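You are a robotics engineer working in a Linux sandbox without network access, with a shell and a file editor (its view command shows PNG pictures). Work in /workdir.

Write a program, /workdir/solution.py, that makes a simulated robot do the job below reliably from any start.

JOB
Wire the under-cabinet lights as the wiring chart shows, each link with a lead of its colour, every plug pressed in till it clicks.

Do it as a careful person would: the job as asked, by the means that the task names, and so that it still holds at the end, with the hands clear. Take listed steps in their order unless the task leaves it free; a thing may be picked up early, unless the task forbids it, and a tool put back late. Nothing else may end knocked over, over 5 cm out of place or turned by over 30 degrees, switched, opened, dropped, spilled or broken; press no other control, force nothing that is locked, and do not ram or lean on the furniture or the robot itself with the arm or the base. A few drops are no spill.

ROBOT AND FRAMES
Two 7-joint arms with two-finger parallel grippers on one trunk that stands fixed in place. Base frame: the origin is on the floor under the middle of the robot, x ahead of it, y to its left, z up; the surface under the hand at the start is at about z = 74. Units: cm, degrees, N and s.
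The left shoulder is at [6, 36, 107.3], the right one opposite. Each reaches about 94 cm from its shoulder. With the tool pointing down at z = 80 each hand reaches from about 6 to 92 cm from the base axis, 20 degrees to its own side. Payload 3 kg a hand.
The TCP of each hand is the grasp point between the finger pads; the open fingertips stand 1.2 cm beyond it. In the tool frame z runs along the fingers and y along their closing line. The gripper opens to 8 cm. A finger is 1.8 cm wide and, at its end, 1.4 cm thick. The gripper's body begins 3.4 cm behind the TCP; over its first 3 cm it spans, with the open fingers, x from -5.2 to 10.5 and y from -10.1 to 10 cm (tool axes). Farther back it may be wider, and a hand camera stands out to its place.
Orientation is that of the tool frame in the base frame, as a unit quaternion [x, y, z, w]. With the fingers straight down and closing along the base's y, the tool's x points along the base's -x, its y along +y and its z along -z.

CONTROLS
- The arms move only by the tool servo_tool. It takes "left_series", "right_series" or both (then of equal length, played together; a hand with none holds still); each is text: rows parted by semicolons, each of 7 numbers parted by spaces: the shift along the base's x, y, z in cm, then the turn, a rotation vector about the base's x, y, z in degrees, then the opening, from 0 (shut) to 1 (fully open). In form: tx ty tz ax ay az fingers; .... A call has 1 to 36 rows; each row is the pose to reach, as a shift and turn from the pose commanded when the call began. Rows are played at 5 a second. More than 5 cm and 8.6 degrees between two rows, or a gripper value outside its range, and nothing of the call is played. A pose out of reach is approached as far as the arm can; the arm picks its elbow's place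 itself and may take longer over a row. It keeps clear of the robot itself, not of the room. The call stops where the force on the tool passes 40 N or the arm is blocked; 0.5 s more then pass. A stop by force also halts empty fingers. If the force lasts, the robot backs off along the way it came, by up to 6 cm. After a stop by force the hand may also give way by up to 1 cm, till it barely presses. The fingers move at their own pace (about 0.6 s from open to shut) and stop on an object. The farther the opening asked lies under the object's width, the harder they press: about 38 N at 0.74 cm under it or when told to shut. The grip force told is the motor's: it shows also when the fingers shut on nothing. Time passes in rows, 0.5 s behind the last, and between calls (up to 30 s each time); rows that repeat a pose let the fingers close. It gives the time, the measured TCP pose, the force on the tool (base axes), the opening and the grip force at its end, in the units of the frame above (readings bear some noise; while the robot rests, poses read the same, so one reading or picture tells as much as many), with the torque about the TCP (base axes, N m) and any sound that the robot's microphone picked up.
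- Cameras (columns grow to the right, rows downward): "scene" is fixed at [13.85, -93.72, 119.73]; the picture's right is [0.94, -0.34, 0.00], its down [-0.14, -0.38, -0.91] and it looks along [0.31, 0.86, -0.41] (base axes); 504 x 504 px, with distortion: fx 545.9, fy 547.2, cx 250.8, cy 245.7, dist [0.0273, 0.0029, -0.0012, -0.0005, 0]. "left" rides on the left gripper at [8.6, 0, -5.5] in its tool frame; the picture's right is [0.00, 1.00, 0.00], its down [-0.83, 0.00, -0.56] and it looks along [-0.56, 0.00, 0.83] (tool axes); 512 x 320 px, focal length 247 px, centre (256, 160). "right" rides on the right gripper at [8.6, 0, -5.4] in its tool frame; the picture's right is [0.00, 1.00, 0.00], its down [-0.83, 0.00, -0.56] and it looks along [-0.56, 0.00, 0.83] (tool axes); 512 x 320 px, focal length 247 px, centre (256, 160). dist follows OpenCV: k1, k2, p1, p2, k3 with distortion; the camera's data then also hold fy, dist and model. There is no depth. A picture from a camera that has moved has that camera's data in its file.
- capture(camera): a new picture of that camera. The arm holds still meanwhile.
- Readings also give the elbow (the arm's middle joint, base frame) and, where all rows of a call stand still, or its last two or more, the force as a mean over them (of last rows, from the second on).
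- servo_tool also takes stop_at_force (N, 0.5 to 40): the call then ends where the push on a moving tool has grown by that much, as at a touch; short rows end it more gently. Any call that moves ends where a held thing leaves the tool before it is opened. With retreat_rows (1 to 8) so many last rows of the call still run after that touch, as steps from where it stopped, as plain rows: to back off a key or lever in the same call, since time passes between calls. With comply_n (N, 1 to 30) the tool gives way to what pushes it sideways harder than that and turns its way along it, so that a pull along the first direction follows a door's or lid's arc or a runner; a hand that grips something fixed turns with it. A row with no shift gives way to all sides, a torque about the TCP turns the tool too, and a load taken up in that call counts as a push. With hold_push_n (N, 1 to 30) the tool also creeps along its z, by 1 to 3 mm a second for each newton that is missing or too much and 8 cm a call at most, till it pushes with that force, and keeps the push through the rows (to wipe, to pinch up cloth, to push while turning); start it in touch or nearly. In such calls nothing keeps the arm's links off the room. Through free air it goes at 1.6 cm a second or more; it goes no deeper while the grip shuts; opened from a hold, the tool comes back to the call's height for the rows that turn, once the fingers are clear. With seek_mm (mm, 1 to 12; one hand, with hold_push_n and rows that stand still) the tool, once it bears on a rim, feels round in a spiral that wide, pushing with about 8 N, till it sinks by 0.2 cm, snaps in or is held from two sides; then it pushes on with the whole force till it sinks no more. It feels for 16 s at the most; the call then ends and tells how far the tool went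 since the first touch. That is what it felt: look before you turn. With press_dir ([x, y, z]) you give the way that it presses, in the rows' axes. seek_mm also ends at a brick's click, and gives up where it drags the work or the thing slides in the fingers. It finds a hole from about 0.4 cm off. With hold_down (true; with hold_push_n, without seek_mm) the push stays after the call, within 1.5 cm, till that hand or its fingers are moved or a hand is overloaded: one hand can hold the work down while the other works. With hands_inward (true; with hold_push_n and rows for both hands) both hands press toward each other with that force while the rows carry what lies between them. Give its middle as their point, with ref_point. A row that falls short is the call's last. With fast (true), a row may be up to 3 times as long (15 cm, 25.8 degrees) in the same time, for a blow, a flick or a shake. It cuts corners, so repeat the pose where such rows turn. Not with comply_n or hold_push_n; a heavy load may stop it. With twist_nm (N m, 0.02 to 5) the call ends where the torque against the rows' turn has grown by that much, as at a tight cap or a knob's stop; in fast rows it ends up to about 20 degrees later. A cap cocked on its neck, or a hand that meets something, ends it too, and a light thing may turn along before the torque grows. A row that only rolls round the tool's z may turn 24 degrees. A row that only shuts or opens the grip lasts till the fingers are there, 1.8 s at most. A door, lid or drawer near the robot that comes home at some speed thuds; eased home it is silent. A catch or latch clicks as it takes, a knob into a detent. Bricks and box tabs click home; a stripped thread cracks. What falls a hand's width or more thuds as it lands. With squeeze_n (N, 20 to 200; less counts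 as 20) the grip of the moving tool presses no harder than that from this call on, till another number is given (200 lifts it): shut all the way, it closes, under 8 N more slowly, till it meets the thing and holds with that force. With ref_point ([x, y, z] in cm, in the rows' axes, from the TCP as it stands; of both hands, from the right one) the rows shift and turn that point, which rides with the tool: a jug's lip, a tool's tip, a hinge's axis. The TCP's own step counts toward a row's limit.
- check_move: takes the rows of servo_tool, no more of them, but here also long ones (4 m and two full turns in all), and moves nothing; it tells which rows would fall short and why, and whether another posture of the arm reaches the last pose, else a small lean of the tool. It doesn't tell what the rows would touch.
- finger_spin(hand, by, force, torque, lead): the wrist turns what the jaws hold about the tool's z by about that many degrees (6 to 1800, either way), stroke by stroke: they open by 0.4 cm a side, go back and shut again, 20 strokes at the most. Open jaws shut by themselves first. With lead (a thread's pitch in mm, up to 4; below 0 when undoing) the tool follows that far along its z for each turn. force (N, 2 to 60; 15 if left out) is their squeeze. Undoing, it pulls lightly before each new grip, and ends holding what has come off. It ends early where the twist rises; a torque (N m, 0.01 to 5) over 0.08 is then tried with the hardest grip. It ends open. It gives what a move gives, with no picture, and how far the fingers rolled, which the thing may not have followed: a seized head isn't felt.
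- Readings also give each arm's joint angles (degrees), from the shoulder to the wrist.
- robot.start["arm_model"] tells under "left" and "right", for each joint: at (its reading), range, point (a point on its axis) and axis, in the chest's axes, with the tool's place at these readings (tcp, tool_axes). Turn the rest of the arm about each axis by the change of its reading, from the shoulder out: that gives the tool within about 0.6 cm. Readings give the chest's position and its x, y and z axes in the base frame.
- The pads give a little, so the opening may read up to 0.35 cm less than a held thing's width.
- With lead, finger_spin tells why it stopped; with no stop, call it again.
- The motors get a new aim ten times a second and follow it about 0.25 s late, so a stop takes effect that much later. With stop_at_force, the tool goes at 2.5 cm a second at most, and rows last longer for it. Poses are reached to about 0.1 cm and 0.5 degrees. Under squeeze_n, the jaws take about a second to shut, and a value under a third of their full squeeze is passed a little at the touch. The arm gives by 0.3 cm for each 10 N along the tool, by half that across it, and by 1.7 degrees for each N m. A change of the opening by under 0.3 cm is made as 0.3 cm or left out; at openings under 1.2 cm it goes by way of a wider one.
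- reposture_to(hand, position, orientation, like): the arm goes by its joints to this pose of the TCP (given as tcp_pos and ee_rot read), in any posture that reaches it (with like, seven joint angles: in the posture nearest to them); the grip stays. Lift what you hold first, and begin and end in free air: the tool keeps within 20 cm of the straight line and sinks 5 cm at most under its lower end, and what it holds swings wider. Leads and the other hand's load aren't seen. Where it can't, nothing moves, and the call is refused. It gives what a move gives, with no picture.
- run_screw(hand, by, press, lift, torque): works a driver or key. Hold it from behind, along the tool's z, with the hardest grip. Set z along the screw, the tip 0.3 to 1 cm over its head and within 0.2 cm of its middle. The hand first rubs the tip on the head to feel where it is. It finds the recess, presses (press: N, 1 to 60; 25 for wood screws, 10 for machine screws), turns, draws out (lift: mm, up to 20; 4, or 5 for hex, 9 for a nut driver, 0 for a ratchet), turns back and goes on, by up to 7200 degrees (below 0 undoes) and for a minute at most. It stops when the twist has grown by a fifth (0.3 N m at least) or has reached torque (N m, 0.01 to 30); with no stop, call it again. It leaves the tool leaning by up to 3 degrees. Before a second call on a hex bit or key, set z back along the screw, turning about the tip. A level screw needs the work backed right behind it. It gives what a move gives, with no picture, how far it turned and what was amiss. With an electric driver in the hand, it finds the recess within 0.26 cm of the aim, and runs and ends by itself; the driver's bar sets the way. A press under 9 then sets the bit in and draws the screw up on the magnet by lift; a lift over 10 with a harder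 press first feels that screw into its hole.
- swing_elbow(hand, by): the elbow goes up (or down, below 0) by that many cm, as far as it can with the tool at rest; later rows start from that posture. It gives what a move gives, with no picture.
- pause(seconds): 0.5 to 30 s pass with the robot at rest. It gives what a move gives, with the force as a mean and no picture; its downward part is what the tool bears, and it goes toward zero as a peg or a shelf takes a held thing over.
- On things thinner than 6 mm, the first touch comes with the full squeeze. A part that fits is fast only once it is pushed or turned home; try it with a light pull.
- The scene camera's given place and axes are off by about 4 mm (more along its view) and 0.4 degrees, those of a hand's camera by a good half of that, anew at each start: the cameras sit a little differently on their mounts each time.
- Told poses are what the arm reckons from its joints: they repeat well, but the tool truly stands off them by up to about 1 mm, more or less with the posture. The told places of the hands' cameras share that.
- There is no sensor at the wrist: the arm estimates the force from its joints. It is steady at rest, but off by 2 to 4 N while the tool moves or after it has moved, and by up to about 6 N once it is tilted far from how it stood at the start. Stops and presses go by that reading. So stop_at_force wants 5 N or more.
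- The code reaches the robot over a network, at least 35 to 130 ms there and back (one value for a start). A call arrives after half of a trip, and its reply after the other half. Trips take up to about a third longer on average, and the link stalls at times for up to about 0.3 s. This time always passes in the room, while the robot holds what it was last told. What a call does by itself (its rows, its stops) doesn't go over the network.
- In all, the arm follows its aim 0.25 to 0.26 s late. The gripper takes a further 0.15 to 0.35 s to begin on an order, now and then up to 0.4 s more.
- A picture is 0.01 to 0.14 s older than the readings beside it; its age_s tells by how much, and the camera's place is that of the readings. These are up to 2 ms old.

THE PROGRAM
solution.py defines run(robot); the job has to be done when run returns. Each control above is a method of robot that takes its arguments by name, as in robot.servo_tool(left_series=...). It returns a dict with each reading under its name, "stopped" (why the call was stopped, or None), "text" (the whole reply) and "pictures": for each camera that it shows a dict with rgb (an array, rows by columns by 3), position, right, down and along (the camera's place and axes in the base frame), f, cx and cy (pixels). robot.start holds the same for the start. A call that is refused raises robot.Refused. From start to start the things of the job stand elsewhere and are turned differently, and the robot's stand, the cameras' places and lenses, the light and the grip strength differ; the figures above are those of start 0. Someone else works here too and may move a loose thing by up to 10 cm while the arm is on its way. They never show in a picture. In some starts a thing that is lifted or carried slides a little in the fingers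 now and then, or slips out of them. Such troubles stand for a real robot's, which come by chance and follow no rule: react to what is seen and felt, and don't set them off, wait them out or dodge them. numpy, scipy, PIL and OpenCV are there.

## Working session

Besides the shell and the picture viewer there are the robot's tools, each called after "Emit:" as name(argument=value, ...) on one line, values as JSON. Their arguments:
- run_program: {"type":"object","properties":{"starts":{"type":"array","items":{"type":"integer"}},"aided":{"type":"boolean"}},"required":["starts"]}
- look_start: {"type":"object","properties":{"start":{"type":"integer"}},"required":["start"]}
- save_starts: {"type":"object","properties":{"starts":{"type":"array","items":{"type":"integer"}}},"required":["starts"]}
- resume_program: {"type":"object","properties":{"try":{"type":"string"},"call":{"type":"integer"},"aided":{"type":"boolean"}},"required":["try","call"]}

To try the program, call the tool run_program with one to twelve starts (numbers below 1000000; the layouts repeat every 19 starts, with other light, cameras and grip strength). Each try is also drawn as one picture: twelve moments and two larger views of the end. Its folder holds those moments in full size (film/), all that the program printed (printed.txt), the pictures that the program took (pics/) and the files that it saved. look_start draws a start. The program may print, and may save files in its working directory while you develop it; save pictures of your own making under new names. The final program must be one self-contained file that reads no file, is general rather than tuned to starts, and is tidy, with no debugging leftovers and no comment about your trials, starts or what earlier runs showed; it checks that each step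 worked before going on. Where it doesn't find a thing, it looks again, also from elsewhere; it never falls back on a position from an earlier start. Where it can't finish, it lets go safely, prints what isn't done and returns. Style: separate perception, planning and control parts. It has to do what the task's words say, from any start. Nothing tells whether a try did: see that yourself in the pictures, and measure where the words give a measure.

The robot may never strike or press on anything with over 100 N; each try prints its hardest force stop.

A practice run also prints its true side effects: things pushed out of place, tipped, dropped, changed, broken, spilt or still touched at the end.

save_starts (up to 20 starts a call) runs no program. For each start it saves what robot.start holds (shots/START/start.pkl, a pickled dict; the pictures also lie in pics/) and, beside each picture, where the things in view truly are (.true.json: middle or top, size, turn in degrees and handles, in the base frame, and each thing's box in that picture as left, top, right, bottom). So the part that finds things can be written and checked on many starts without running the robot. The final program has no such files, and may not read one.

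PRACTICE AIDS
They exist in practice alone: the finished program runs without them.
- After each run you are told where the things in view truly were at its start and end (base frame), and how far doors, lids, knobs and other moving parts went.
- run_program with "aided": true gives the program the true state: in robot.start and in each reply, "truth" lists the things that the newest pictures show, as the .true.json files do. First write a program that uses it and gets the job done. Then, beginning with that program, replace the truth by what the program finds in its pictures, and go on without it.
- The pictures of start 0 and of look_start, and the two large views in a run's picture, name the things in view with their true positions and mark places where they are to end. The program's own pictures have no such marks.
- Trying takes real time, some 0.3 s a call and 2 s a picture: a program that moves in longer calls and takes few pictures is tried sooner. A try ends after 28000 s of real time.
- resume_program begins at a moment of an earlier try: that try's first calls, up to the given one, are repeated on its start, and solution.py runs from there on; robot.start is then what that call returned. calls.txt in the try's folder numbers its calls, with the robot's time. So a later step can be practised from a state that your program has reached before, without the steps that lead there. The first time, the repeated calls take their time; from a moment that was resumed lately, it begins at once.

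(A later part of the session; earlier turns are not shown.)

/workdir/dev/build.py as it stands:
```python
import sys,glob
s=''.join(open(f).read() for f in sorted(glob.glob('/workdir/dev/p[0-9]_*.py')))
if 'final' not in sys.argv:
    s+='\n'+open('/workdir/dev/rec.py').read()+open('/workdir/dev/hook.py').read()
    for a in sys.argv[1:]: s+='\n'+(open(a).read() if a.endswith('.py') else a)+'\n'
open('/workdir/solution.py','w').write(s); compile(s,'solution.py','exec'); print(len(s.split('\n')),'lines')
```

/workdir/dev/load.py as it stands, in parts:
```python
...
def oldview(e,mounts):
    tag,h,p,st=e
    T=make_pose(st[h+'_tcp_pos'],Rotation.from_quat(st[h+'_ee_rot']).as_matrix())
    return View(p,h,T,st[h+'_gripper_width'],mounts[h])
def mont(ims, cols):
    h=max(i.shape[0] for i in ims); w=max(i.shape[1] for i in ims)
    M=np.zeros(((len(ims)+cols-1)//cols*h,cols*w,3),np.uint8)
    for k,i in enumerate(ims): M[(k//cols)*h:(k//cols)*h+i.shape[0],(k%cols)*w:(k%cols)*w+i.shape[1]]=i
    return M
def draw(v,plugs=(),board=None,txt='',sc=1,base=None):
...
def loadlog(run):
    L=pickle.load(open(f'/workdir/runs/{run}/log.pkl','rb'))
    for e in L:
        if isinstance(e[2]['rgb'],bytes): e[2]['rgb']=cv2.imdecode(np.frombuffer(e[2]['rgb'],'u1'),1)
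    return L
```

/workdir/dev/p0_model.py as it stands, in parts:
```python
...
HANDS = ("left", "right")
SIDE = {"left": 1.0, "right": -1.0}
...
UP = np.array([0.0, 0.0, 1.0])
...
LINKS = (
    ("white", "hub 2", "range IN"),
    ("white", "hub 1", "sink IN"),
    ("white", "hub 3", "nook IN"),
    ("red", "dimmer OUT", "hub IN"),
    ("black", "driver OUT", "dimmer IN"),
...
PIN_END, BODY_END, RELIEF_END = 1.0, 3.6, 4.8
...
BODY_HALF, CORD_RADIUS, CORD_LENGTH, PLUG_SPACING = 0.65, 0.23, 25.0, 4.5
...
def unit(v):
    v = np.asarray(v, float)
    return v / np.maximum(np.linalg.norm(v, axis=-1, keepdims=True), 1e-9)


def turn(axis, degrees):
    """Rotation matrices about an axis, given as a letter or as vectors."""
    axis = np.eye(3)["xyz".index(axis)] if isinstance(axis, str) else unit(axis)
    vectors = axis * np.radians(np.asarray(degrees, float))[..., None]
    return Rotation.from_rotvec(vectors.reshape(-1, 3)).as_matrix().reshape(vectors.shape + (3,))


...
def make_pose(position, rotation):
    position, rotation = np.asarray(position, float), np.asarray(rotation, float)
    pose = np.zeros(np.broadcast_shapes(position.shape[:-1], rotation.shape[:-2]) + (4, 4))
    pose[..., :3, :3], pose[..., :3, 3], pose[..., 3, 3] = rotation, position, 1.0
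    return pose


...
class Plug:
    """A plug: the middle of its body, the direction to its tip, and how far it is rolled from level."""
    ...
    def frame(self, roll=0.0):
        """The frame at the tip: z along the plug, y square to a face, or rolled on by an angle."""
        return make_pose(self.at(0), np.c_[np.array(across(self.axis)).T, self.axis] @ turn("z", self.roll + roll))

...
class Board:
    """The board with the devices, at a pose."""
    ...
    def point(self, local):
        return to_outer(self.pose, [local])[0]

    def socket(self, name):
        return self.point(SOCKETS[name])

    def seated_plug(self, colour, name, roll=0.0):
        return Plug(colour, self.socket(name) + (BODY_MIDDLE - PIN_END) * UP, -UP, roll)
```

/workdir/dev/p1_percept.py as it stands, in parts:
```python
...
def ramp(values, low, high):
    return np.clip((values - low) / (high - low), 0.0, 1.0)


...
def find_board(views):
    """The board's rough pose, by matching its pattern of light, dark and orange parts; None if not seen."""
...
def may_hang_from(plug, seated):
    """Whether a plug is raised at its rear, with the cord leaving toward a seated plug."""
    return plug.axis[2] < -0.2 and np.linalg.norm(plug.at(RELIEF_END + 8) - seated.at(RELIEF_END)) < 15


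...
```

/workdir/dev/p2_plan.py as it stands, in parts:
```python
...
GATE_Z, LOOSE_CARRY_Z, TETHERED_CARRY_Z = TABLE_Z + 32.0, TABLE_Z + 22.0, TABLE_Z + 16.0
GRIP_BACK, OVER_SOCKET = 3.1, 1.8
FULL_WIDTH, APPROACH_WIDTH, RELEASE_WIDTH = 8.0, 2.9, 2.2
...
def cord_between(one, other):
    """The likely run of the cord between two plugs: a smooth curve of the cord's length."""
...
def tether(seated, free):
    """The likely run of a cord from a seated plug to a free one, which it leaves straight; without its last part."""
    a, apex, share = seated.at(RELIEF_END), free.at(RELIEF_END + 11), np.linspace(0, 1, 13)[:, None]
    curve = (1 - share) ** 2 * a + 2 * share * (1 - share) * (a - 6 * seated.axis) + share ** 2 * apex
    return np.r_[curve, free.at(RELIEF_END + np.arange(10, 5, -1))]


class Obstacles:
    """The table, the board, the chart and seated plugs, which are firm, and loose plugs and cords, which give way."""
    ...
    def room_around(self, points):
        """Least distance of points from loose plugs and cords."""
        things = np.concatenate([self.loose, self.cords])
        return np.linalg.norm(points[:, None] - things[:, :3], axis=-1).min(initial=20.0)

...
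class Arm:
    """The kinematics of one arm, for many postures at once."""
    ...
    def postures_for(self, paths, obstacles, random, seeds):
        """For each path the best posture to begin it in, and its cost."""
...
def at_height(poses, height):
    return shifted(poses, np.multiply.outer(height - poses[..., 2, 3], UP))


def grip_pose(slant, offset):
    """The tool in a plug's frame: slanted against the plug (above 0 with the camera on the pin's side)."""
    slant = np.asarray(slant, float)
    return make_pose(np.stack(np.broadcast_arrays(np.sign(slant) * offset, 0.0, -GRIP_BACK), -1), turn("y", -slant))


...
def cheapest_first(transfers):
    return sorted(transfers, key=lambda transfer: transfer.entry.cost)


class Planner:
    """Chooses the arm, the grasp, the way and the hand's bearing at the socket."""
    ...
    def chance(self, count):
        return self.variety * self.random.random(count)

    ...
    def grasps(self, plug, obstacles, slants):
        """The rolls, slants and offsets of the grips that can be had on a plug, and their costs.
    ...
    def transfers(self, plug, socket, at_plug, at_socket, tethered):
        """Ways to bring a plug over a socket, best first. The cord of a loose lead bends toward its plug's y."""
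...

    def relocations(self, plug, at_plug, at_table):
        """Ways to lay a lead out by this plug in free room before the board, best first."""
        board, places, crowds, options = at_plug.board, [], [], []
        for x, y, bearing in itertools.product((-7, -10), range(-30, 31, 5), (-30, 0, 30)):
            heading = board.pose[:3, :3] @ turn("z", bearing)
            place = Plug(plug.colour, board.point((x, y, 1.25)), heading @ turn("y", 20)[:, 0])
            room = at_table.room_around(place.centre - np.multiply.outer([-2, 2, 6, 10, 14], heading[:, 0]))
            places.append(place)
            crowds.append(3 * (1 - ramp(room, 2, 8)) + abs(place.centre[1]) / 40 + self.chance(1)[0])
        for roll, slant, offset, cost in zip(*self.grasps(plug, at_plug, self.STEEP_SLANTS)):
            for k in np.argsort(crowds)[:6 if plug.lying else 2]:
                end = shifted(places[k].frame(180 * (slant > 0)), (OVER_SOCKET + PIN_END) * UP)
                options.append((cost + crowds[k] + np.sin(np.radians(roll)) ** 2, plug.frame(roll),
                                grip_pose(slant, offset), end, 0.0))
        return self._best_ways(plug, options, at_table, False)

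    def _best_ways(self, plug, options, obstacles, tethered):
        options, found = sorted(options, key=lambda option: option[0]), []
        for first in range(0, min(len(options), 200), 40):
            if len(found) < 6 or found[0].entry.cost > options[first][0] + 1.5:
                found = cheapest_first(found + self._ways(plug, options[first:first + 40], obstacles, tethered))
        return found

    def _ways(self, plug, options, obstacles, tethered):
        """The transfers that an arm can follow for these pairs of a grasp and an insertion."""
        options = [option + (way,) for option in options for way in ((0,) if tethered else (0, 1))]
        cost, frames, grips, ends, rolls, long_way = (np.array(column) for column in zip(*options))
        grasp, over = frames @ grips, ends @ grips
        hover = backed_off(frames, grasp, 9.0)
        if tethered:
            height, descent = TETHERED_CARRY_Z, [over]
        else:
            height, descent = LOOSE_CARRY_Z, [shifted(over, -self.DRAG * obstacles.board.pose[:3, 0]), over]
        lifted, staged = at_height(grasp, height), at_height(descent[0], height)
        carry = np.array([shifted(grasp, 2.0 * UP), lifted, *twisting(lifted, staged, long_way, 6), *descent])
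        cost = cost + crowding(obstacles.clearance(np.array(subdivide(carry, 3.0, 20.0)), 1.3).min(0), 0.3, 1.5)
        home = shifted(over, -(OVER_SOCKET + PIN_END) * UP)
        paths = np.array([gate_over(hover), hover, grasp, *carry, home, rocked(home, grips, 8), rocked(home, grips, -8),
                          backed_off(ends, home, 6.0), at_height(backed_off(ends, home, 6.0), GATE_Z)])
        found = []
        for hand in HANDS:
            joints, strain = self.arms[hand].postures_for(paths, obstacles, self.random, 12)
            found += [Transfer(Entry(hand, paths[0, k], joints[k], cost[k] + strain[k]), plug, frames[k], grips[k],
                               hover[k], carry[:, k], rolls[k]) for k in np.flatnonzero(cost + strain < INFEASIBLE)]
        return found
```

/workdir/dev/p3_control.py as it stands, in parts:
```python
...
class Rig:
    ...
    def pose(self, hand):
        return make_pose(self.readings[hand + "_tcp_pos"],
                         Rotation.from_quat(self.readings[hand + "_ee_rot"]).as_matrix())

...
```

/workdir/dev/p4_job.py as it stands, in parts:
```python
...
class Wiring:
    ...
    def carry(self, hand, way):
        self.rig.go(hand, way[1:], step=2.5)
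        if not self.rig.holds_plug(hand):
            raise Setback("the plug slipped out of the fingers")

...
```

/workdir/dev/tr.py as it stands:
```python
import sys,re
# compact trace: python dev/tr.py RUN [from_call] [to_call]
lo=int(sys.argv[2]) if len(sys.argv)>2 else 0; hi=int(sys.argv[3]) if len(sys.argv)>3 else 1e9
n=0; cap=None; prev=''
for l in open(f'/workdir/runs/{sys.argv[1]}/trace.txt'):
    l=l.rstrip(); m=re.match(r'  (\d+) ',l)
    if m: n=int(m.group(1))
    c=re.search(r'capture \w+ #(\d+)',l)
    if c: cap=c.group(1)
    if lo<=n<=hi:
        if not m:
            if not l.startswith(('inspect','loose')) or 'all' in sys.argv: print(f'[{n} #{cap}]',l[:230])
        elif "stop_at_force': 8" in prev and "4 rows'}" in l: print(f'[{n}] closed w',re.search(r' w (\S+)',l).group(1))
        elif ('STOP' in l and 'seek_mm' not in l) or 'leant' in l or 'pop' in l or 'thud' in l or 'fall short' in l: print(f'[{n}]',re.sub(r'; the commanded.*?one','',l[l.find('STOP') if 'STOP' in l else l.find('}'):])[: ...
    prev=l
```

```bash
cd /workdir && python - <<'E'
p='dev/p2_plan.py'; s=open(p).read()
old=s[s.index('    def relocations(self'):s.index('    def _ways(self')]
s=s.replace(old,'''    def relocations(self, plug, at_plug, at_table):
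        """Ways to lay a lead out by this plug in free room before the board, best first."""
        board, places, options = at_plug.board, [], []
        for x, y, bearing in itertools.product((-7, -10), range(-30, 31, 5), (-30, 0, 30)):
            spot, heading = board.point((x, y, BODY_HALF + 0.15)), board.pose[:3, :3] @ turn("z", bearing)
            room = at_table.room_around(spot - np.multiply.outer([-2, 2, 6, 10, 14], heading[:, 0]))
            places.append((3 * (1 - ramp(room, 2, 8)) + abs(spot[1]) / 40 + self.chance(1)[0], spot, heading))
        places.sort(key=lambda place: place[0])
        for roll, slant, offset, cost in zip(*self.grasps(plug, at_plug, self.STEEP_SLANTS)):
            dip = np.clip(60 - abs(slant), 0, 20)
            for crowd, spot, heading in places[:6 if plug.lying else 2]:
                over = Plug(plug.colour, spot + (OVER_SOCKET + PIN_END + dip / 40) * UP, heading @ turn("y", dip)[:, 0])
                options.append((cost + crowd + np.sin(np.radians(roll)) ** 2, plug.frame(roll),
                                grip_pose(slant, offset), over.frame(180 * (slant > 0)), 0.0))
        return self._best_ways(plug, options, at_table, False)

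    def _best_ways(self, plug, options, obstacles, tethered):
        """Transfers for the cheapest options; where there are few, postures are searched for more widely."""
        options, found = sorted(options, key=lambda option: option[0]), []
        for first, seeds in ((0, 12), (40, 12), (80, 12), (120, 12), (0, 60), (40, 60), (160, 20)):
            if first < len(options) and (len(found) < 6 or found[0].entry.cost > options[first][0] + 1.5 * seeds / 12):
                found = cheapest_first(found + self._ways(plug, options[first:first + 40], obstacles, tethered, seeds))
        return found

''')
s=s.replace("def _ways(self, plug, options, obstacles, tethered):","def _ways(self, plug, options, obstacles, tethered, seeds):")
s=s.replace("postures_for(paths, obstacles, self.random, 12)","postures_for(paths, obstacles, self.random, seeds)")
open(p,'w').write(s)
E
python tmp/t13.py "[(50,11)]" | head -5 & 
cat > tmp/t16.py <<'E'
exec(open('/workdir/dev/load.py').read())
s=pickle.load(open('shots/0/start.pkl','rb'))
chest=make_pose(s['chest position'],np.array(s['chest axes']).T)
pl=Planner({h:Arm(s['arm_model'][h],chest,SIDE[h]) for h in HANDS})
b=Board(58,0,74,0); seated={}
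for col,a,c in LINKS:
    cords=[cord_between(seated[u],seated[v]) for _,u,v in LINKS if u in seated and v in seated]
    seated[a]=b.seated_plug(col,a)
    for sg in (1,-1):
        f=Plug(col,b.socket(a)+[-5.3,5.3*sg,0],unit([-.57,-.49*sg,-.67]),45); f.centre[2]=75.6
        t=time.time(); T=pl.transfers(f,c,Obstacles(b,seated.values(),[],cords+[tether(seated[a],f)]),Obstacles(b,seated.values(),[],cords),True); x=T[0]
        print(c,'side',sg,len(T),'%.1fs'%(time.time()-t),may_hang_from(f,seated[a]),x.entry.hand,'%.2f'%x.entry.cost,'slant %.0f'%np.degrees(np.arctan2(-x.grip[0, 2], x.grip[2, 2])),x.grip[0,3],'grasp z',x.hover[:3,2],'end z',x.carry[-1][:3,2])
    seated[c]=b.seated_plug(col,c)
E
python tmp/t16.py; wait
```

```text
50 11 lying (-15, 32) 12 1.5s ('left', '1.85', 'slant -110', 'dr 0', '[-0.32 -0.12 -0.94]', '[-0.34  0.   -0.94]', '[42.  1. 79.]')
50 11 lying (-22, 42) 0 6.6s
50 11 lying (-20, -42) 16 1.2s ('left', '1.54', 'slant -110', 'dr 0', '[-0.26 -0.22 -0.94]', '[-0.3   0.17 -0.94]', '[39.  1. 79.]')
50 11 lying (-24, 0) 60 1.7s ('right', '0.56', 'slant 90', 'dr 180', '[ 0. -0. -1.]', '[ 0. -0. -1.]', '[42.  1. 79.]')
50 11 lying (-10, 10) 51 1.8s ('right', '0.59', 'slant -90', 'dr 0', '[-0.  0. -1.]', '[ 0. -0. -1.]', '[42.  1. 79.]')
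range IN side 1 24 1.3s True left 2.79 slant 34 0.93 grasp z [-0.04 -0.41 -0.91] end z [ 0.56  0.   -0.83]
range IN side -1 24 1.3s True left 2.82 slant 34 0.93 grasp z [-0.04  0.41 -0.91] end z [ 0.56  0.   -0.83]
sink IN side 1 23 1.4s True right 2.76 slant 34 0.93 grasp z [-0.04 -0.41 -0.91] end z [ 0.55 -0.1  -0.83]
sink IN side -1 23 1.4s True right 2.80 slant 34 0.93 grasp z [-0.04  0.41 -0.91] end z [ 0.55 -0.1  -0.83]
nook IN side 1 37 1.5s True left 1.29 slant 50 0.93 grasp z [ 0.22 -0.32 -0.92] end z [ 0.77  0.   -0.64]
nook IN side -1 53 2.3s True left 1.12 slant 50 0.93 grasp z [ 0.22  0.32 -0.92] end z [ 0.72  0.26 -0.64]
hub IN side 1 33 1.7s True right 1.17 slant 50 0.93 grasp z [ 0.22 -0.32 -0.92] end z [ 0.77  0.   -0.64]
hub IN side -1 57 2.3s True right 1.05 slant 50 0.93 grasp z [ 0.22  0.32 -0.92] end z [ 0.77  0.   -0.64]
dimmer IN side 1 16 3.2s True left 2.83 slant 42 0.93 grasp z [ 0.13 -0.52 -0.85] end z [ 0.63 -0.23 -0.74]
dimmer IN side -1 27 1.7s True right 1.68 slant 42 0.93 grasp z [ 0.09  0.36 -0.93] end z [ 0.63 -0.23 -0.74]
range OUT side 1 24 2.2s True right 1.66 slant 50 0.93 grasp z [ 0.22 -0.32 -0.92] end z [ 0.13  0.75 -0.64]
range OUT side -1 27 1.8s True right 1.84 slant 42 0.93 grasp z [ 0.09  0.36 -0.93] end z [ 0.33  0.58 -0.74]
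```

```bash
cd /workdir && python - <<'E'
p='dev/p2_plan.py'; s=open(p).read()
s=s.replace('''        lifted, staged = at_height(grasp, height), at_height(descent[0], height)
''','''        lifted, staged = at_height(grasp, height), at_height(descent[0], height)
        lifted[:, 0, 3] = np.maximum(lifted[:, 0, 3], NEAREST_LIFT_X)
''')
s=s.replace("GRIP_BACK, OVER_SOCKET = 3.1, 1.8","GRIP_BACK, OVER_SOCKET, NEAREST_LIFT_X = 3.1, 1.8, 39.0")
open(p,'w').write(s)
E
python tmp/t13.py "[(50,11)]" | head -2; python dev/build.py "Wiring.ROUNDS=1"; python -m pyflakes solution.py 2>&1 | head
```

```text
50 11 lying (-15, 32) 12 1.8s ('left', '1.85', 'slant -110', 'dr 0', '[-0.32 -0.12 -0.94]', '[-0.34  0.   -0.94]', '[42.  1. 79.]')
50 11 lying (-22, 42) 14 1.7s ('left', '2.09', 'slant 110', 'dr 180', '[-0.26  0.22 -0.94]', '[-0.3   0.17 -0.94]', '[39.  1. 79.]')
1567 lines
python3.13: No module named pyflakes
```

Emit:
run_program(starts=[30,31,32,33,34,35,36,37], aided=true)

```text
start 30: the program ran to its end; ended at 662 s after 300 calls; force stops 0; side effects: none; picture: runs/011_start30/film.png
truly, at the start (base frame, cm): black link lead middle [43.2, 46.1, 74.3]; black barrel plug middle [51.7, 48.5, 74.6], turned -88.0 degrees; black barrel plug middle [51.6, 44.8, 74.6], turned -83.0 degrees; red link lead middle [49.2, 38.3, 74.3]; red barrel plug middle [57.6, 36.2, 74.6], turned -118.0 degrees; red barrel plug middle [55.5, 32.3, 74.6], turned -118.0 degrees; white link lead middle [47.8, 19.0, 74.3]; white barrel plug middle [55.2, 23.7, 74.6], turned -72.0 degrees; white barrel plug middle [56.6, 19.4, 74.6], turned -72.0 degrees; white link lead middle [46.5, 2.9, 74.3]; white barrel plug middle [54.2, 6.9, 74.6], turned -78.0 degrees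; white barrel plug middle [55.2, 2.5, 74.6], turned -78.0 degrees; white link lead middle [46.6, -26.2, 74.3]; white barrel plug middle [54.4, -22.2, 74.6], turned -78.0 degrees; white barrel plug middle [55.4, -26.6, 74.6], turned -78.0 degrees; blue link lead middle [38.9, -11.5, 74.3]
truly, at the end (base frame, cm): black link lead middle [65.4, 34.0, 88.1]; black barrel plug middle [64.0, 31.3, 79.9], turned 71.0 degrees; black barrel plug middle [63.9, 38.5, 80.2], turned 60.0 degrees; red link lead middle [64.7, 20.1, 88.0]; red barrel plug middle [64.0, 16.8, 79.8], turned 90.0 degrees; red barrel plug middle [63.9, 24.7, 79.8], turned 30.0 degrees; white link lead middle [69.9, 13.3, 85.4]; white barrel plug middle [72.0, 18.0, 79.3], turned 20.0 degrees; white barrel plug middle [63.9, 12.6, 79.8], turned 59.0 degrees; white link lead middle [68.9, 3.2, 82.7]; white barrel plug middle [63.9, 8.4, 79.8], turned 130.0 degrees; white barrel plug middle [71.9, 4.0, 79.2], turned 91.0 degrees; white link lead middle [63.9, 0.5, 87.3]; white barrel plug middle [63.9, 4.2, 79.8], turned 131.0 degrees; white barrel plug middle [63.8, -4.2, 79.3], turned 100.0 degrees; blue link lead middle [68.7, -19.6, 87.4]

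start 31: the program ran to its end; ended at 3923 s after 2168 calls; force stops 3, the hardest at 61 N; side effects: none; picture: runs/011_start31/film.png
truly, at the start (base frame, cm): black link lead middle [31.1, 26.4, 74.3]; black barrel plug middle [37.9, 31.8, 74.6], turned -66.0 degrees; black barrel plug middle [39.8, 27.7, 74.6], turned -66.0 degrees; red link lead middle [37.9, 12.0, 74.3]; red barrel plug middle [44.4, 17.8, 74.6], turned -63.0 degrees; red barrel plug middle [46.5, 13.8, 74.6], turned -63.0 degrees; white link lead middle [43.5, 1.5, 74.3]; white barrel plug middle [50.5, 6.7, 74.6], turned -68.0 degrees; white barrel plug middle [52.2, 2.6, 74.6], turned -68.0 degrees; white link lead middle [37.7, -8.7, 74.3]; white barrel plug middle [44.5, -3.2, 74.6], turned -66.0 degrees; white barrel plug middle [46.3, -7.3, 74.6], turned -66.0 degrees; white link lead middle [43.0, -27.9, 74.3]; white barrel plug middle [51.6, -29.5, 74.6], turned -115.0 degrees; white barrel plug middle [49.7, -33.6, 74.6], turned -115.0 degrees; blue link lead middle [41.5, -18.7, 74.3]
truly, at the end (base frame, cm): black link lead middle [38.1, 25.6, 74.4]; black barrel plug middle [38.1, 31.6, 74.8], turned -71.0 degrees; black barrel plug middle [45.5, 32.9, 74.6], turned -32.0 degrees; red link lead middle [43.6, 15.4, 74.9]; red barrel plug middle [47.7, 19.0, 74.8], turned -111.0 degrees; red barrel plug middle [49.0, 20.9, 75.1], turned -6.0 degrees; white link lead middle [55.0, -1.0, 78.0]; white barrel plug middle [53.9, -2.3, 75.6], turned 82.0 degrees; white barrel plug middle [47.4, -5.6, 74.6], turned 139.0 degrees; white link lead middle [57.1, 10.9, 77.2]; white barrel plug middle [52.8, 6.8, 75.1], turned 2.0 degrees; white barrel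 plug middle [49.6, 7.8, 74.8], turned -73.0 degrees; white link lead middle [44.1, -27.0, 74.6]; white barrel plug middle [44.5, -18.6, 74.7], turned 6.0 degrees; blue link lead middle [41.7, -18.5, 74.3]; blue barrel plug middle [50.2, -16.4, 74.6], turned -93.0 degrees
the right hand cannot rise
the right hand cannot rise
Not done: the white link between hub 2 and range IN.
Not done: the white link between hub 1 and sink IN.
Not done: the white link between hub 3 and nook IN.
Not done: the red link between dimmer OUT and hub IN.
Not done: the black link between driver OUT and dimmer IN.
Not done: the blue link between corner IN and range OUT.

start 32: the program ran to its end; ended at 1855 s after 821 calls; force stops 0; side effects: ul white4 lead a on the floor; ul white4 lead b on the floor; picture: runs/011_start32/film.png
truly, at the start (base frame, cm): black link lead middle [35.4, 34.2, 74.3]; black barrel plug middle [43.4, 37.8, 74.6], turned -80.0 degrees; black barrel plug middle [44.1, 33.4, 74.6], turned -80.0 degrees; red link lead middle [33.6, 15.4, 74.3]; red barrel plug middle [40.7, 20.5, 74.6], turned -69.0 degrees; red barrel plug middle [42.3, 16.3, 74.6], turned -69.0 degrees; white link lead middle [44.1, 7.3, 74.3]; white barrel plug middle [52.4, 9.8, 74.6], turned -88.0 degrees; white barrel plug middle [52.6, 5.3, 74.6], turned -88.0 degrees; white link lead middle [43.1, -8.8, 74.3]; white barrel plug middle [51.8, -7.9, 74.6], turned -99.0 degrees; white barrel plug middle [51.1, -12.4, 74.6], turned -99.0 degrees; white link lead middle [31.3, -24.7, 74.3]; white barrel plug middle [39.8, -22.8, 74.6], turned -92.0 degrees; white barrel plug middle [39.6, -27.3, 74.6], turned -92.0 degrees; blue link lead middle [30.8, -10.1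, 74.3]
truly, at the end (base frame, cm): blue link lead middle [63.7, -29.8, 87.4]; blue barrel plug middle [66.9, -32.0, 79.2], turned 150.0 degrees; blue barrel plug middle [58.9, -28.2, 79.2], turned 61.0 degrees; leg socket middle [35.5, -61.1, 76.3], turned -90.0 degrees; leg socket middle [35.5, -72.6, 76.3], turned -90.0 degrees; leg socket middle [44.3, -61.1, 76.3], turned -90.0 degrees; leg socket middle [44.3, -72.6, 76.3], turned -90.0 degrees; toe kick clip middle [53.9, -63.0, 75.5], turned -90.0 degrees; toe kick clip middle [53.9, -72.0, 75.5], turned -90.0 degrees
Not done: the white link between hub 3 and nook IN.

start 33: the program ran to its end; ended at 682 s after 300 calls; force stops 0; side effects: none; picture: runs/011_start33/film.png
truly, at the start (base frame, cm): black link lead middle [38.2, 23.9, 74.3]; black barrel plug middle [46.4, 27.0, 74.6], turned -84.0 degrees; black barrel plug middle [46.9, 22.6, 74.6], turned -84.0 degrees; red link lead middle [25.7, 4.0, 74.3]; red barrel plug middle [34.0, 6.5, 74.6], turned -88.0 degrees; red barrel plug middle [34.1, 2.0, 74.6], turned -88.0 degrees; white link lead middle [32.7, -6.8, 74.3]; white barrel plug middle [41.3, -5.5, 74.6], turned -96.0 degrees; white barrel plug middle [40.9, -9.9, 74.6], turned -96.0 degrees; white link lead middle [34.4, -19.5, 74.5]; white barrel plug middle [41.7, -15.1, 74.6], turned -72.0 degrees; white barrel plug middle [43.1, -18.8, 74.7], turned -72.0 degrees; white link lead middle [38.3, -39.5, 74.3]; white barrel plug middle [46.8, -37.3, 74.6], turned -90.0 degrees; white barrel plug middle [46.8, -41.8, 74.6], turned -90.0 degrees; blue link lead middle [37.2, -25.4, 74.3]
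truly, at the end (base frame, cm): black link lead middle [56.1, 13.8, 87.9]; black barrel plug middle [54.0, 11.2, 79.9], turned 71.0 degrees; black barrel plug middle [53.9, 18.5, 80.2], turned 60.0 degrees; red link lead middle [55.4, 0.1, 87.8]; red barrel plug middle [53.9, -3.2, 79.8], turned 69.0 degrees; red barrel plug middle [53.9, 4.7, 79.8], turned 59.0 degrees; white link lead middle [59.7, -4.4, 81.0]; white barrel plug middle [61.9, -2.0, 79.2], turned 80.0 degrees; white barrel plug middle [53.8, -7.4, 79.9], turned 51.0 degrees; white link lead middle [58.4, -17.3, 83.5]; white barrel plug middle [53.9, -11.6, 79.8], turned 120.0 degrees; white barrel plug middle [61.8, -16.0, 79.3], turned 91.0 degrees; white link lead middle [55.9, -20.5, 87.4]; white barrel plug middle [53.9, -24.2, 79.2], turned 100.0 degrees; white barrel plug middle [53.9, -15.8, 79.8], turned 80.0 degrees; blue link lead middle [58.4, -40.1, 87.4]

start 34: the program ran to its end; ended at 5725 s after 3101 calls; force stops 1, the hardest at 40 N; side effects: none; picture: runs/011_start34/film.png
truly, at the start (base frame, cm): black link lead middle [37.2, 40.4, 74.3]; black barrel plug middle [45.8, 41.9, 74.6], turned -95.0 degrees; black barrel plug middle [45.4, 37.4, 74.6], turned -95.0 degrees; red link lead middle [40.7, 25.7, 74.3]; red barrel plug middle [48.7, 29.1, 74.6], turned -82.0 degrees; red barrel plug middle [49.4, 24.6, 74.6], turned -82.0 degrees; white link lead middle [45.3, 14.1, 74.3]; white barrel plug middle [53.9, 15.4, 74.6], turned -96.0 degrees; white barrel plug middle [53.4, 10.9, 74.6], turned -96.0 degrees; white link lead middle [47.0, -3.5, 74.3]; white barrel plug middle [55.4, -1.0, 74.6], turned -88.0 degrees; white barrel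 plug middle [55.5, -5.5, 74.6], turned -88.0 degrees; white link lead middle [42.4, -18.0, 74.3]; white barrel plug middle [50.6, -21.1, 74.6], turned -125.0 degrees; white barrel plug middle [48.0, -24.8, 74.6], turned -125.0 degrees; blue link lead middle [47.1, -11.1, 74.3]
truly, at the end (base frame, cm): black link lead middle [39.0, 15.3, 74.9]; black barrel plug middle [42.2, 25.1, 74.6], turned -38.0 degrees; black barrel plug middle [48.1, 15.8, 75.0], turned -45.0 degrees; red link lead middle [39.5, 10.5, 75.1]; red barrel plug middle [43.2, 13.5, 74.9], turned -154.0 degrees; red barrel plug middle [49.4, 6.2, 76.1], turned -99.0 degrees; white link lead middle [51.8, 2.6, 75.9]; white barrel plug middle [48.7, -5.9, 74.6], turned -27.0 degrees; white barrel plug middle [43.8, 2.3, 75.2], turned -112.0 degrees; white link lead middle [38.6, -1.7, 74.7]; white barrel plug middle [41.9, 0.5, 74.7], turned -118.0 degrees; white barrel plug middle [44.1, 5.5, 75.1], turned -22.0 degrees; white link lead middle [42.0, 2.3, 76.2]; white barrel plug middle [49.4, 5.8, 74.8], turned 138.0 degrees; white barrel plug middle [38.1, -4.6, 75.5], turned -141.0 degrees; blue link lead middle [41.8, 5.8, 76.7]
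Not done: the white link between hub 2 and range IN.
Not done: the white link between hub 1 and sink IN.
Not done: the white link between hub 3 and nook IN.
Not done: the red link between dimmer OUT and hub IN.
Not done: the black link between driver OUT and dimmer IN.
Not done: the blue link between corner IN and range OUT.

start 35: the program ran to its end; ended at 6140 s after 3178 calls; force stops 0; side effects: none; picture: runs/011_start35/film.png
truly, at the start (base frame, cm): black link lead middle [39.1, 24.0, 74.3]; black barrel plug middle [47.2, 27.1, 74.6], turned -84.0 degrees; black barrel plug middle [47.7, 22.6, 74.6], turned -84.0 degrees; red link lead middle [38.0, 11.1, 74.4]; red barrel plug middle [46.7, 11.7, 74.6], turned -101.0 degrees; red barrel plug middle [45.7, 7.3, 74.7], turned -101.0 degrees; white link lead middle [45.3, 6.5, 74.3]; white barrel plug middle [53.1, 10.3, 74.6], turned -79.0 degrees; white barrel plug middle [54.0, 5.9, 74.6], turned -79.0 degrees; white link lead middle [46.4, -0.3, 74.3]; white barrel plug middle [55.1, -0.8, 74.6], turned -108.0 degrees; white barrel plug middle [53.7, -5.1, 74.6], turned -108.0 degrees; white link lead middle [47.7, -40.4, 74.3]; white barrel plug middle [56.3, -39.0, 74.6], turned -95.0 degrees; white barrel plug middle [55.9, -43.4, 74.6], turned -95.0 degrees; blue link lead middle [35.5, -20.4, 74.3]
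truly, at the end (base frame, cm): black link lead middle [47.8, 21.8, 74.7]; black barrel plug middle [50.4, 25.8, 74.9], turned -89.0 degrees; black barrel plug middle [45.4, 29.8, 74.8], turned 27.0 degrees; red link lead middle [40.9, 14.1, 74.7]; red barrel plug middle [50.9, 15.2, 74.7], turned -88.0 degrees; red barrel plug middle [44.9, 5.6, 74.8], turned -136.0 degrees; white link lead middle [32.2, 18.0, 69.3]; white barrel plug middle [32.0, 17.9, 56.0], turned -29.0 degrees; white barrel plug middle [36.5, 10.9, 74.8], turned -14.0 degrees; white link lead middle [42.0, -5.3, 74.4]; white barrel plug middle [51.4, -6.0, 74.6], turned -109.0 degrees; white barrel plug middle [47.6, -9.0, 74.8], turned -70.0 degrees; white link lead middle [49.0, -36.6, 74.4]; white barrel plug middle [57.7, -29.8, 74.6], turned -68.0 degrees; white barrel plug middle [55.6, -42.2, 74.9], turned -75.0 degrees; blue link lead middle [45.7, -18.4, 74.4]
Not done: the white link between hub 2 and range IN.
Not done: the white link between hub 1 and sink IN.
Not done: the white link between hub 3 and nook IN.
Not done: the red link between dimmer OUT and hub IN.
Not done: the black link between driver OUT and dimmer IN.
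Not done: the blue link between corner IN and range OUT.

start 36: the program ran to its end; ended at 2481 s after 1180 calls; force stops 0; side effects: none; picture: runs/011_start36/film.png
truly, at the start (base frame, cm): black link lead middle [41.8, 37.4, 74.3]; black barrel plug middle [50.5, 37.5, 74.6], turned -105.0 degrees; black barrel plug middle [49.4, 33.1, 74.6], turned -105.0 degrees; red link lead middle [38.3, 22.7, 74.3]; red barrel plug middle [45.2, 28.0, 74.6], turned -67.0 degrees; red barrel plug middle [47.0, 23.9, 74.6], turned -67.0 degrees; white link lead middle [40.1, 13.4, 74.3]; white barrel plug middle [48.8, 13.9, 74.6], turned -101.0 degrees; white barrel plug middle [47.9, 9.5, 74.7], turned -101.0 degrees; white link lead middle [48.3, 10.1, 74.3]; white barrel plug middle [56.9, 8.4, 74.6], turned -115.0 degrees; white barrel plug middle [55.0, 4.4, 74.6], turned -115.0 degrees; white link lead middle [44.4, -29.6, 74.3]; white barrel plug middle [52.1, -25.6, 74.6], turned -78.0 degrees; white barrel plug middle [53.1, -30.0, 74.6], turned -77.0 degrees; blue link lead middle [39.7, -17.9, 74.3]
truly, at the end (base frame, cm): black link lead middle [66.7, 30.0, 86.6]; black barrel plug middle [63.9, 33.5, 80.2], turned 111.0 degrees; black barrel plug middle [63.9, 26.3, 79.8], turned 70.0 degrees; red link lead middle [64.6, 16.3, 87.4]; red barrel plug middle [63.9, 19.7, 79.8], turned 131.0 degrees; red barrel plug middle [63.9, 11.8, 79.8], turned 99.0 degrees; white link lead middle [44.0, 7.9, 75.9]; white barrel plug middle [49.0, 14.5, 74.6], turned -88.0 degrees; white barrel plug middle [50.6, 13.2, 74.9], turned 39.0 degrees; white link lead middle [67.1, -5.9, 83.9]; white barrel plug middle [63.9, -0.8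, 79.8], turned 89.0 degrees; white barrel plug middle [63.9, -9.2, 79.2], turned 30.0 degrees; white link lead middle [69.9, 4.1, 83.7]; white barrel plug middle [72.0, -1.0, 79.3], turned 100.0 degrees; white barrel plug middle [63.8, 3.4, 79.9], turned 40.0 degrees; blue link lead middle [68.5, -25.0, 87.4]
Not done: the white link between hub 1 and sink IN.

start 37: the program ran to its end; ended at 41 s after 33 calls; force stops 0; side effects: none; picture: runs/011_start37/film.png
truly, at the start (base frame, cm): black link lead middle [39.7, 26.1, 74.3]; black barrel plug middle [47.2, 30.6, 74.6], turned -74.0 degrees; black barrel plug middle [48.4, 26.3, 74.6], turned -74.0 degrees; red link lead middle [53.7, 19.1, 74.3]; red barrel plug middle [60.5, 24.5, 74.6], turned -66.0 degrees; red barrel plug middle [62.4, 20.4, 74.6], turned -66.0 degrees; white link lead middle [45.1, 8.5, 74.3]; white barrel plug middle [53.8, 8.4, 74.6], turned -106.0 degrees; white barrel plug middle [52.6, 4.0, 74.6], turned -106.0 degrees; white link lead middle [48.5, -3.9, 74.3]; white barrel plug middle [57.0, -5.5, 74.6], turned -116.0 degrees; white barrel plug middle [55.1, -9.6, 74.6], turned -116.0 degrees; white link lead middle [48.9, -26.9, 74.3]; white barrel plug middle [57.3, -29.3, 74.6], turned -121.0 degrees; white barrel plug middle [55.0, -33.1, 74.6], turned -120.0 degrees; blue link lead middle [51.1, -16.6, 74.3]
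truly, at the end (base frame, cm): black link lead middle [39.7, 26.1, 74.3]; black barrel plug middle [47.2, 30.6, 74.6], turned -74.0 degrees; black barrel plug middle [48.4, 26.3, 74.6], turned -74.0 degrees; red link lead middle [53.7, 19.1, 74.3]; red barrel plug middle [60.5, 24.5, 74.6], turned -66.0 degrees; red barrel plug middle [62.4, 20.4, 74.6], turned -66.0 degrees; white link lead middle [45.1, 8.5, 74.3]; white barrel plug middle [53.8, 8.4, 74.6], turned -106.0 degrees; white barrel plug middle [52.6, 4.0, 74.6], turned -106.0 degrees; white link lead middle [48.5, -3.9, 74.3]; white barrel plug middle [57.0, -5.5, 74.6], turned -116.0 degrees; white barrel plug middle [55.1, -9.6, 74.6], turned -116.0 degrees; white link lead middle [48.9, -26.9, 74.3]; white barrel plug middle [57.3, -29.3, 74.6], turned -121.0 degrees; white barrel plug middle [55.0, -33.1, 74.6], turned -120.0 degrees; blue link lead middle [51.1, -16.6, 74.3]
the sockets are not where the board's shape puts them
Not done: the white link between hub 2 and range IN.
Not done: the white link between hub 1 and sink IN.
Not done: the white link between hub 3 and nook IN.
Not done: the red link between dimmer OUT and hub IN.
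Not done: the black link between driver OUT and dimmer IN.
Not done: the blue link between corner IN and range OUT.
```

```bash
cd /workdir; for s in 30 31 32 33 34 35 36 37; do echo "$s $(grep -h '^board' runs/011_start$s/trace.txt | cut -c1-200)"; grep -h SETBACK runs/011_start$s/trace.txt | cut -c9-50 | sort | uniq -c | sort -rn | tr '\n' ';' | tr -s ' '; echo; done; python dev/tr.py 011_start34 0 130 | cut -c1-170
```

```text
30 board [60.02 10.98 74.15 -0.01] 26 7 {'left': array([-0.18, -0.08,  0.06, -0.16,  0.02, -0.16]), 'right': array([ 0.09, -0.09,  0.01, -0.02,  0.13, -0.06])}

31 board [53.7   0.85 74.05  0.61] 9 5 {'left': array([-0.01, -0.13,  0.6 ,  0.16,  0.27, -0.  ]), 'right': array([ 0.11, -0.85,  0.04, -0.16,  0.06, -0.04])}
 26 no way is found to take the lead; 22 the right hand cannot rise; 9 no loose red lead is to be seen; 3 the plug does not go home; 2 the plug slipped out of the fingers; 2 the plug is no longer where it was; 1 the right hand did not arrive: it fell sho; 1 the fingers missed the plug;
32 board [55.1   0.89 74.16 -0.15] 26 7 {'left': array([ 0.  , -0.04,  0.05, -0.09,  0.1 ,  0.05]), 'right': array([ 0.17,  0.01,  0.21, -0.04,  0.17, -0.11])}
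 2 no loose white lead is to be seen; 1 the plug does not go home;
33 board [50.01 -9.04 73.98 -0.02] 26 7 {'left': array([-0.04, -0.01, -0.03, -0.16, -0.12,  0.28]), 'right': array([ 0.23, -0.2 , -0.12, -0.04,  0.12,  0.2 ])}

34 board [58.84  5.91 74.2   2.04] 14 6 {'left': array([-0.01,  0.11,  1.05,  0.01,  0.42, -1.4 ]), 'right': array([ 0.08, -0.23,  0.02, -0.03,  0.35, -0.89])}
 15 no way is found to take the lead; 8 no loose blue lead is to be seen; 5 no loose white lead is to be seen; 4 the plug is no longer where it was; 4 the fingers missed the plug; 4 no loose black lead is to be seen; 3 the plug does not go home; 2 the right hand did not arrive: stopped in ; 2 no loose red lead is to be seen; 1 the right hand did not arrive: it fell sho; 1 something is in the fingers' way;
35 board [58.42 -3.98 74.04  1.16] 10 7 {'left': array([ 0.01, -0.21,  0.04, -0.07,  0.15, -0.29]), 'right': array([ 0.13, -0.02, -0.18,  0.24,  0.11,  0.8 ])}
 55 no way is found to take the lead; 4 the plug does not go home; 1 the right hand did not arrive: it fell sho; 1 the left hand did not arrive: it fell shor;
36 board [60.06  5.98 74.07 -0.1 ] 24 7 {'left': array([-0.04,  0.11,  0.22, -0.13, -0.02, -0.07]), 'right': array([ 0.05, -0.1 , -0.32, -0.14,  0.07, -0.15])}
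 3 something is in the fingers' way; 1 no way is found to take the lead;
37 board [64.   0.8 74.   0. ] 0 0 {'left': array([0., 0., 0., 0., 0., 0.]), 'right': array([0., 0., 0., 0., 0., 0.])}

[29 #10] board [58.84  5.91 74.2   2.04] 14 6 {'left': array([-0.01,  0.11,  1.05,  0.01,  0.42, -1.4 ]), 'right': array([ 0.08, -0.23,  0.02, -0.03,  0.35, -0.89])}
[29 #10] ===== ('white', 'hub 2', 'range IN') 0
[33 #10] transfer right 1.66 slant 40 offset 0.93 droll 0 grasp z [ 0.76  0.09 -0.64] end z [ 0.49  0.41 -0.77] 62
[35 #11] hover [ 0.1  -0.07  0.  ] [ 0.01 -0.06  0.  ] 0.99 0.99 1.0
[35 #11] truth white barrel plug [55.4, -1.0, 74.6] yaw -88.0 tilt 90 | err [0.05 0.04 0.25] mine az 3 tilt 90
[38] closed w 1.22
[42 #12] seek 0.0 [ 0.67 -0.33 -2.72] radial -0.3 w 1.22 False
[43 #12] rock -5.0 False
[44 #12] rock -10.0 False
[45 #12] rock -15.0 False
[46 #12] rock 5.0 True
[48] STOP stopped in row 2 (right hand): the force on the tool changed by as much as was asked; the commanded pose now lies on the row's line, as far along as the tool go
[49 #12] ===== ('white', 'hub 2', 'range IN') 0
[59 #16] free [([-5.6, 5.5, -0.0], [1.0, -0.08, 0.02], 3, 0.97), ([-1.6, 3.0, 1.0], [-0.61, -0.47, -0.64], 26, 0.95), ([-5.1, 10.0, -0.1], [1.0, -0.09, 0.04], -5, 0.9), (
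[59 #16] truth white barrel plug [57.5, 8.5, 75.6] yaw 100.0 tilt 51 | err [-0.33  0.37 -0.31] mine az -142 tilt 51
[62 #16] transfer right 0.54 slant 50 offset 0.93 droll 15 grasp z [ 0.44  0.63 -0.64] end z [ 0.44 -0.23 -0.87] 43
[63 #16] LAY OUT
[66] closed w 1.22
[67] STOP stopped in row 3 (right hand): the held thing left the tool
[70 #16] SETBACK the right hand did not arrive: stopped in row 3 (right hand): the held thing left the tool; the commanded pose is now the measured one
[71 #17] ===== ('white', 'hub 2', 'range IN') 1
[81 #21] free [([-5.7, 5.4, -0.0], [1.0, -0.08, 0.02], 4, 0.97), ([-5.1, 10.0, -0.1], [1.0, -0.09, 0.03], -4, 0.96), ([-1.7, 3.0, 1.0], [-0.61, -0.52, -0.6], 39, 0.95), (
[81 #21] truth white barrel plug [57.5, 8.6, 75.6] yaw 100.0 tilt 52 | err [-0.43  0.31 -0.29] mine az -139 tilt 53
[84 #21] transfer right 0.75 slant 50 offset 0.93 droll 0 grasp z [ 0.59  0.49 -0.64] end z [ 0.44 -0.23 -0.87] 45
[85 #21] LAY OUT
[88] closed w 1.19
[89] STOP stopped in row 3 (right hand): the held thing left the tool
[92 #21] SETBACK the right hand did not arrive: stopped in row 3 (right hand): the held thing left the tool; the commanded pose is now the measured one
[93 #22] ===== ('white', 'hub 2', 'range IN') 2
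[103 #26] free [([-5.6, 5.4, -0.1], [1.0, -0.08, 0.02], 4, 0.97), ([-5.1, 9.9, -0.1], [1.0, -0.09, 0.03], -5, 0.96), ([-1.6, 3.0, 1.0], [-0.63, -0.49, -0.6], 22, 0.95), (
[103 #26] truth white barrel plug [57.5, 8.5, 75.6] yaw 101.0 tilt 54 | err [-0.31  0.37 -0.39] mine az -142 tilt 53
[107] } left hand would fall short: row 10, 11, 12 (row 10: the arm would meet the robot's body; short by 1.1 cm and 112.0 degrees; another posture of the arm reaches the
[109] } left hand would fall short: row 10, 11, 12 (row 10: the arm would meet the robot's body; short by 0.8 cm and 78.0 degrees; another posture of the arm reaches the 
[111 #26] transfer left 1.27 slant -60 offset -0.93 droll 180 grasp z [ 0.66  0.56 -0.5 ] end z [ 0.42  0.27 -0.87] 47
[112 #26] LAY OUT
[115] closed w 0.0
[116] } t=244/372 [62.13, 2.93, 80.72] w 2.2 F [0.4, -2.3, 3.7] q [-87, -69, 122, 107, -14, 31, -69]  heard: pop
[118 #26] SETBACK the fingers missed the plug
[119 #27] ===== ('white', 'hub 2', 'range IN') 3
```

```bash
cd /workdir && cat > tmp/t17.py <<'E'
exec(open('/workdir/dev/load.py').read())
import os
TRUE={30:(60,11),31:(55,1),32:(55,1),33:(50,-9),34:(60,6),35:(60,-4),36:(60,6),37:(65,1)}
ims=[]
for s in TRUE:
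    f=f'tmp/first{s}.pkl'
    if not os.path.exists(f): pickle.dump(loadlog(f'011_start{s}')[:14],open(f,'wb'))
    L=pickle.load(open(f,'rb')); mounts={h:np.zeros(6) for h in HANDS}
    v=oldview(L[0],mounts); b=find_board([v]); print(s,TRUE[s],b and b.place,v.wood)
    if s in(30,31,34,35,36,37): ims.append(draw(v,[],b,str(s),sc=0.85))
cv2.imwrite('tmp/v.png',mont(ims,3))
E
python tmp/t17.py
```

```text
30 (60, 11) [59.6 10.8 74.   0.8] [4.81 0.12 0.22]
31 (55, 1) [54.   0.8 74.   0. ] [4.57 0.2  0.34]
32 (55, 1) [54.4  0.8 74.   0. ] [4.71 0.19 0.29]
33 (50, -9) [49.6 -8.8 74.   0. ] [4.63 0.21 0.31]
34 (60, 6) [58.8  5.6 74.   1.6] [4.9  0.2  0.31]
35 (60, -4) [58.8 -4.4 74.   0. ] [4.64 0.17 0.27]
36 (60, 6) [59.2  6.4 74.   0. ] [4.7  0.2  0.29]
37 (65, 1) [64.   0.8 74.   0. ] [4.62 0.2  0.28]
```

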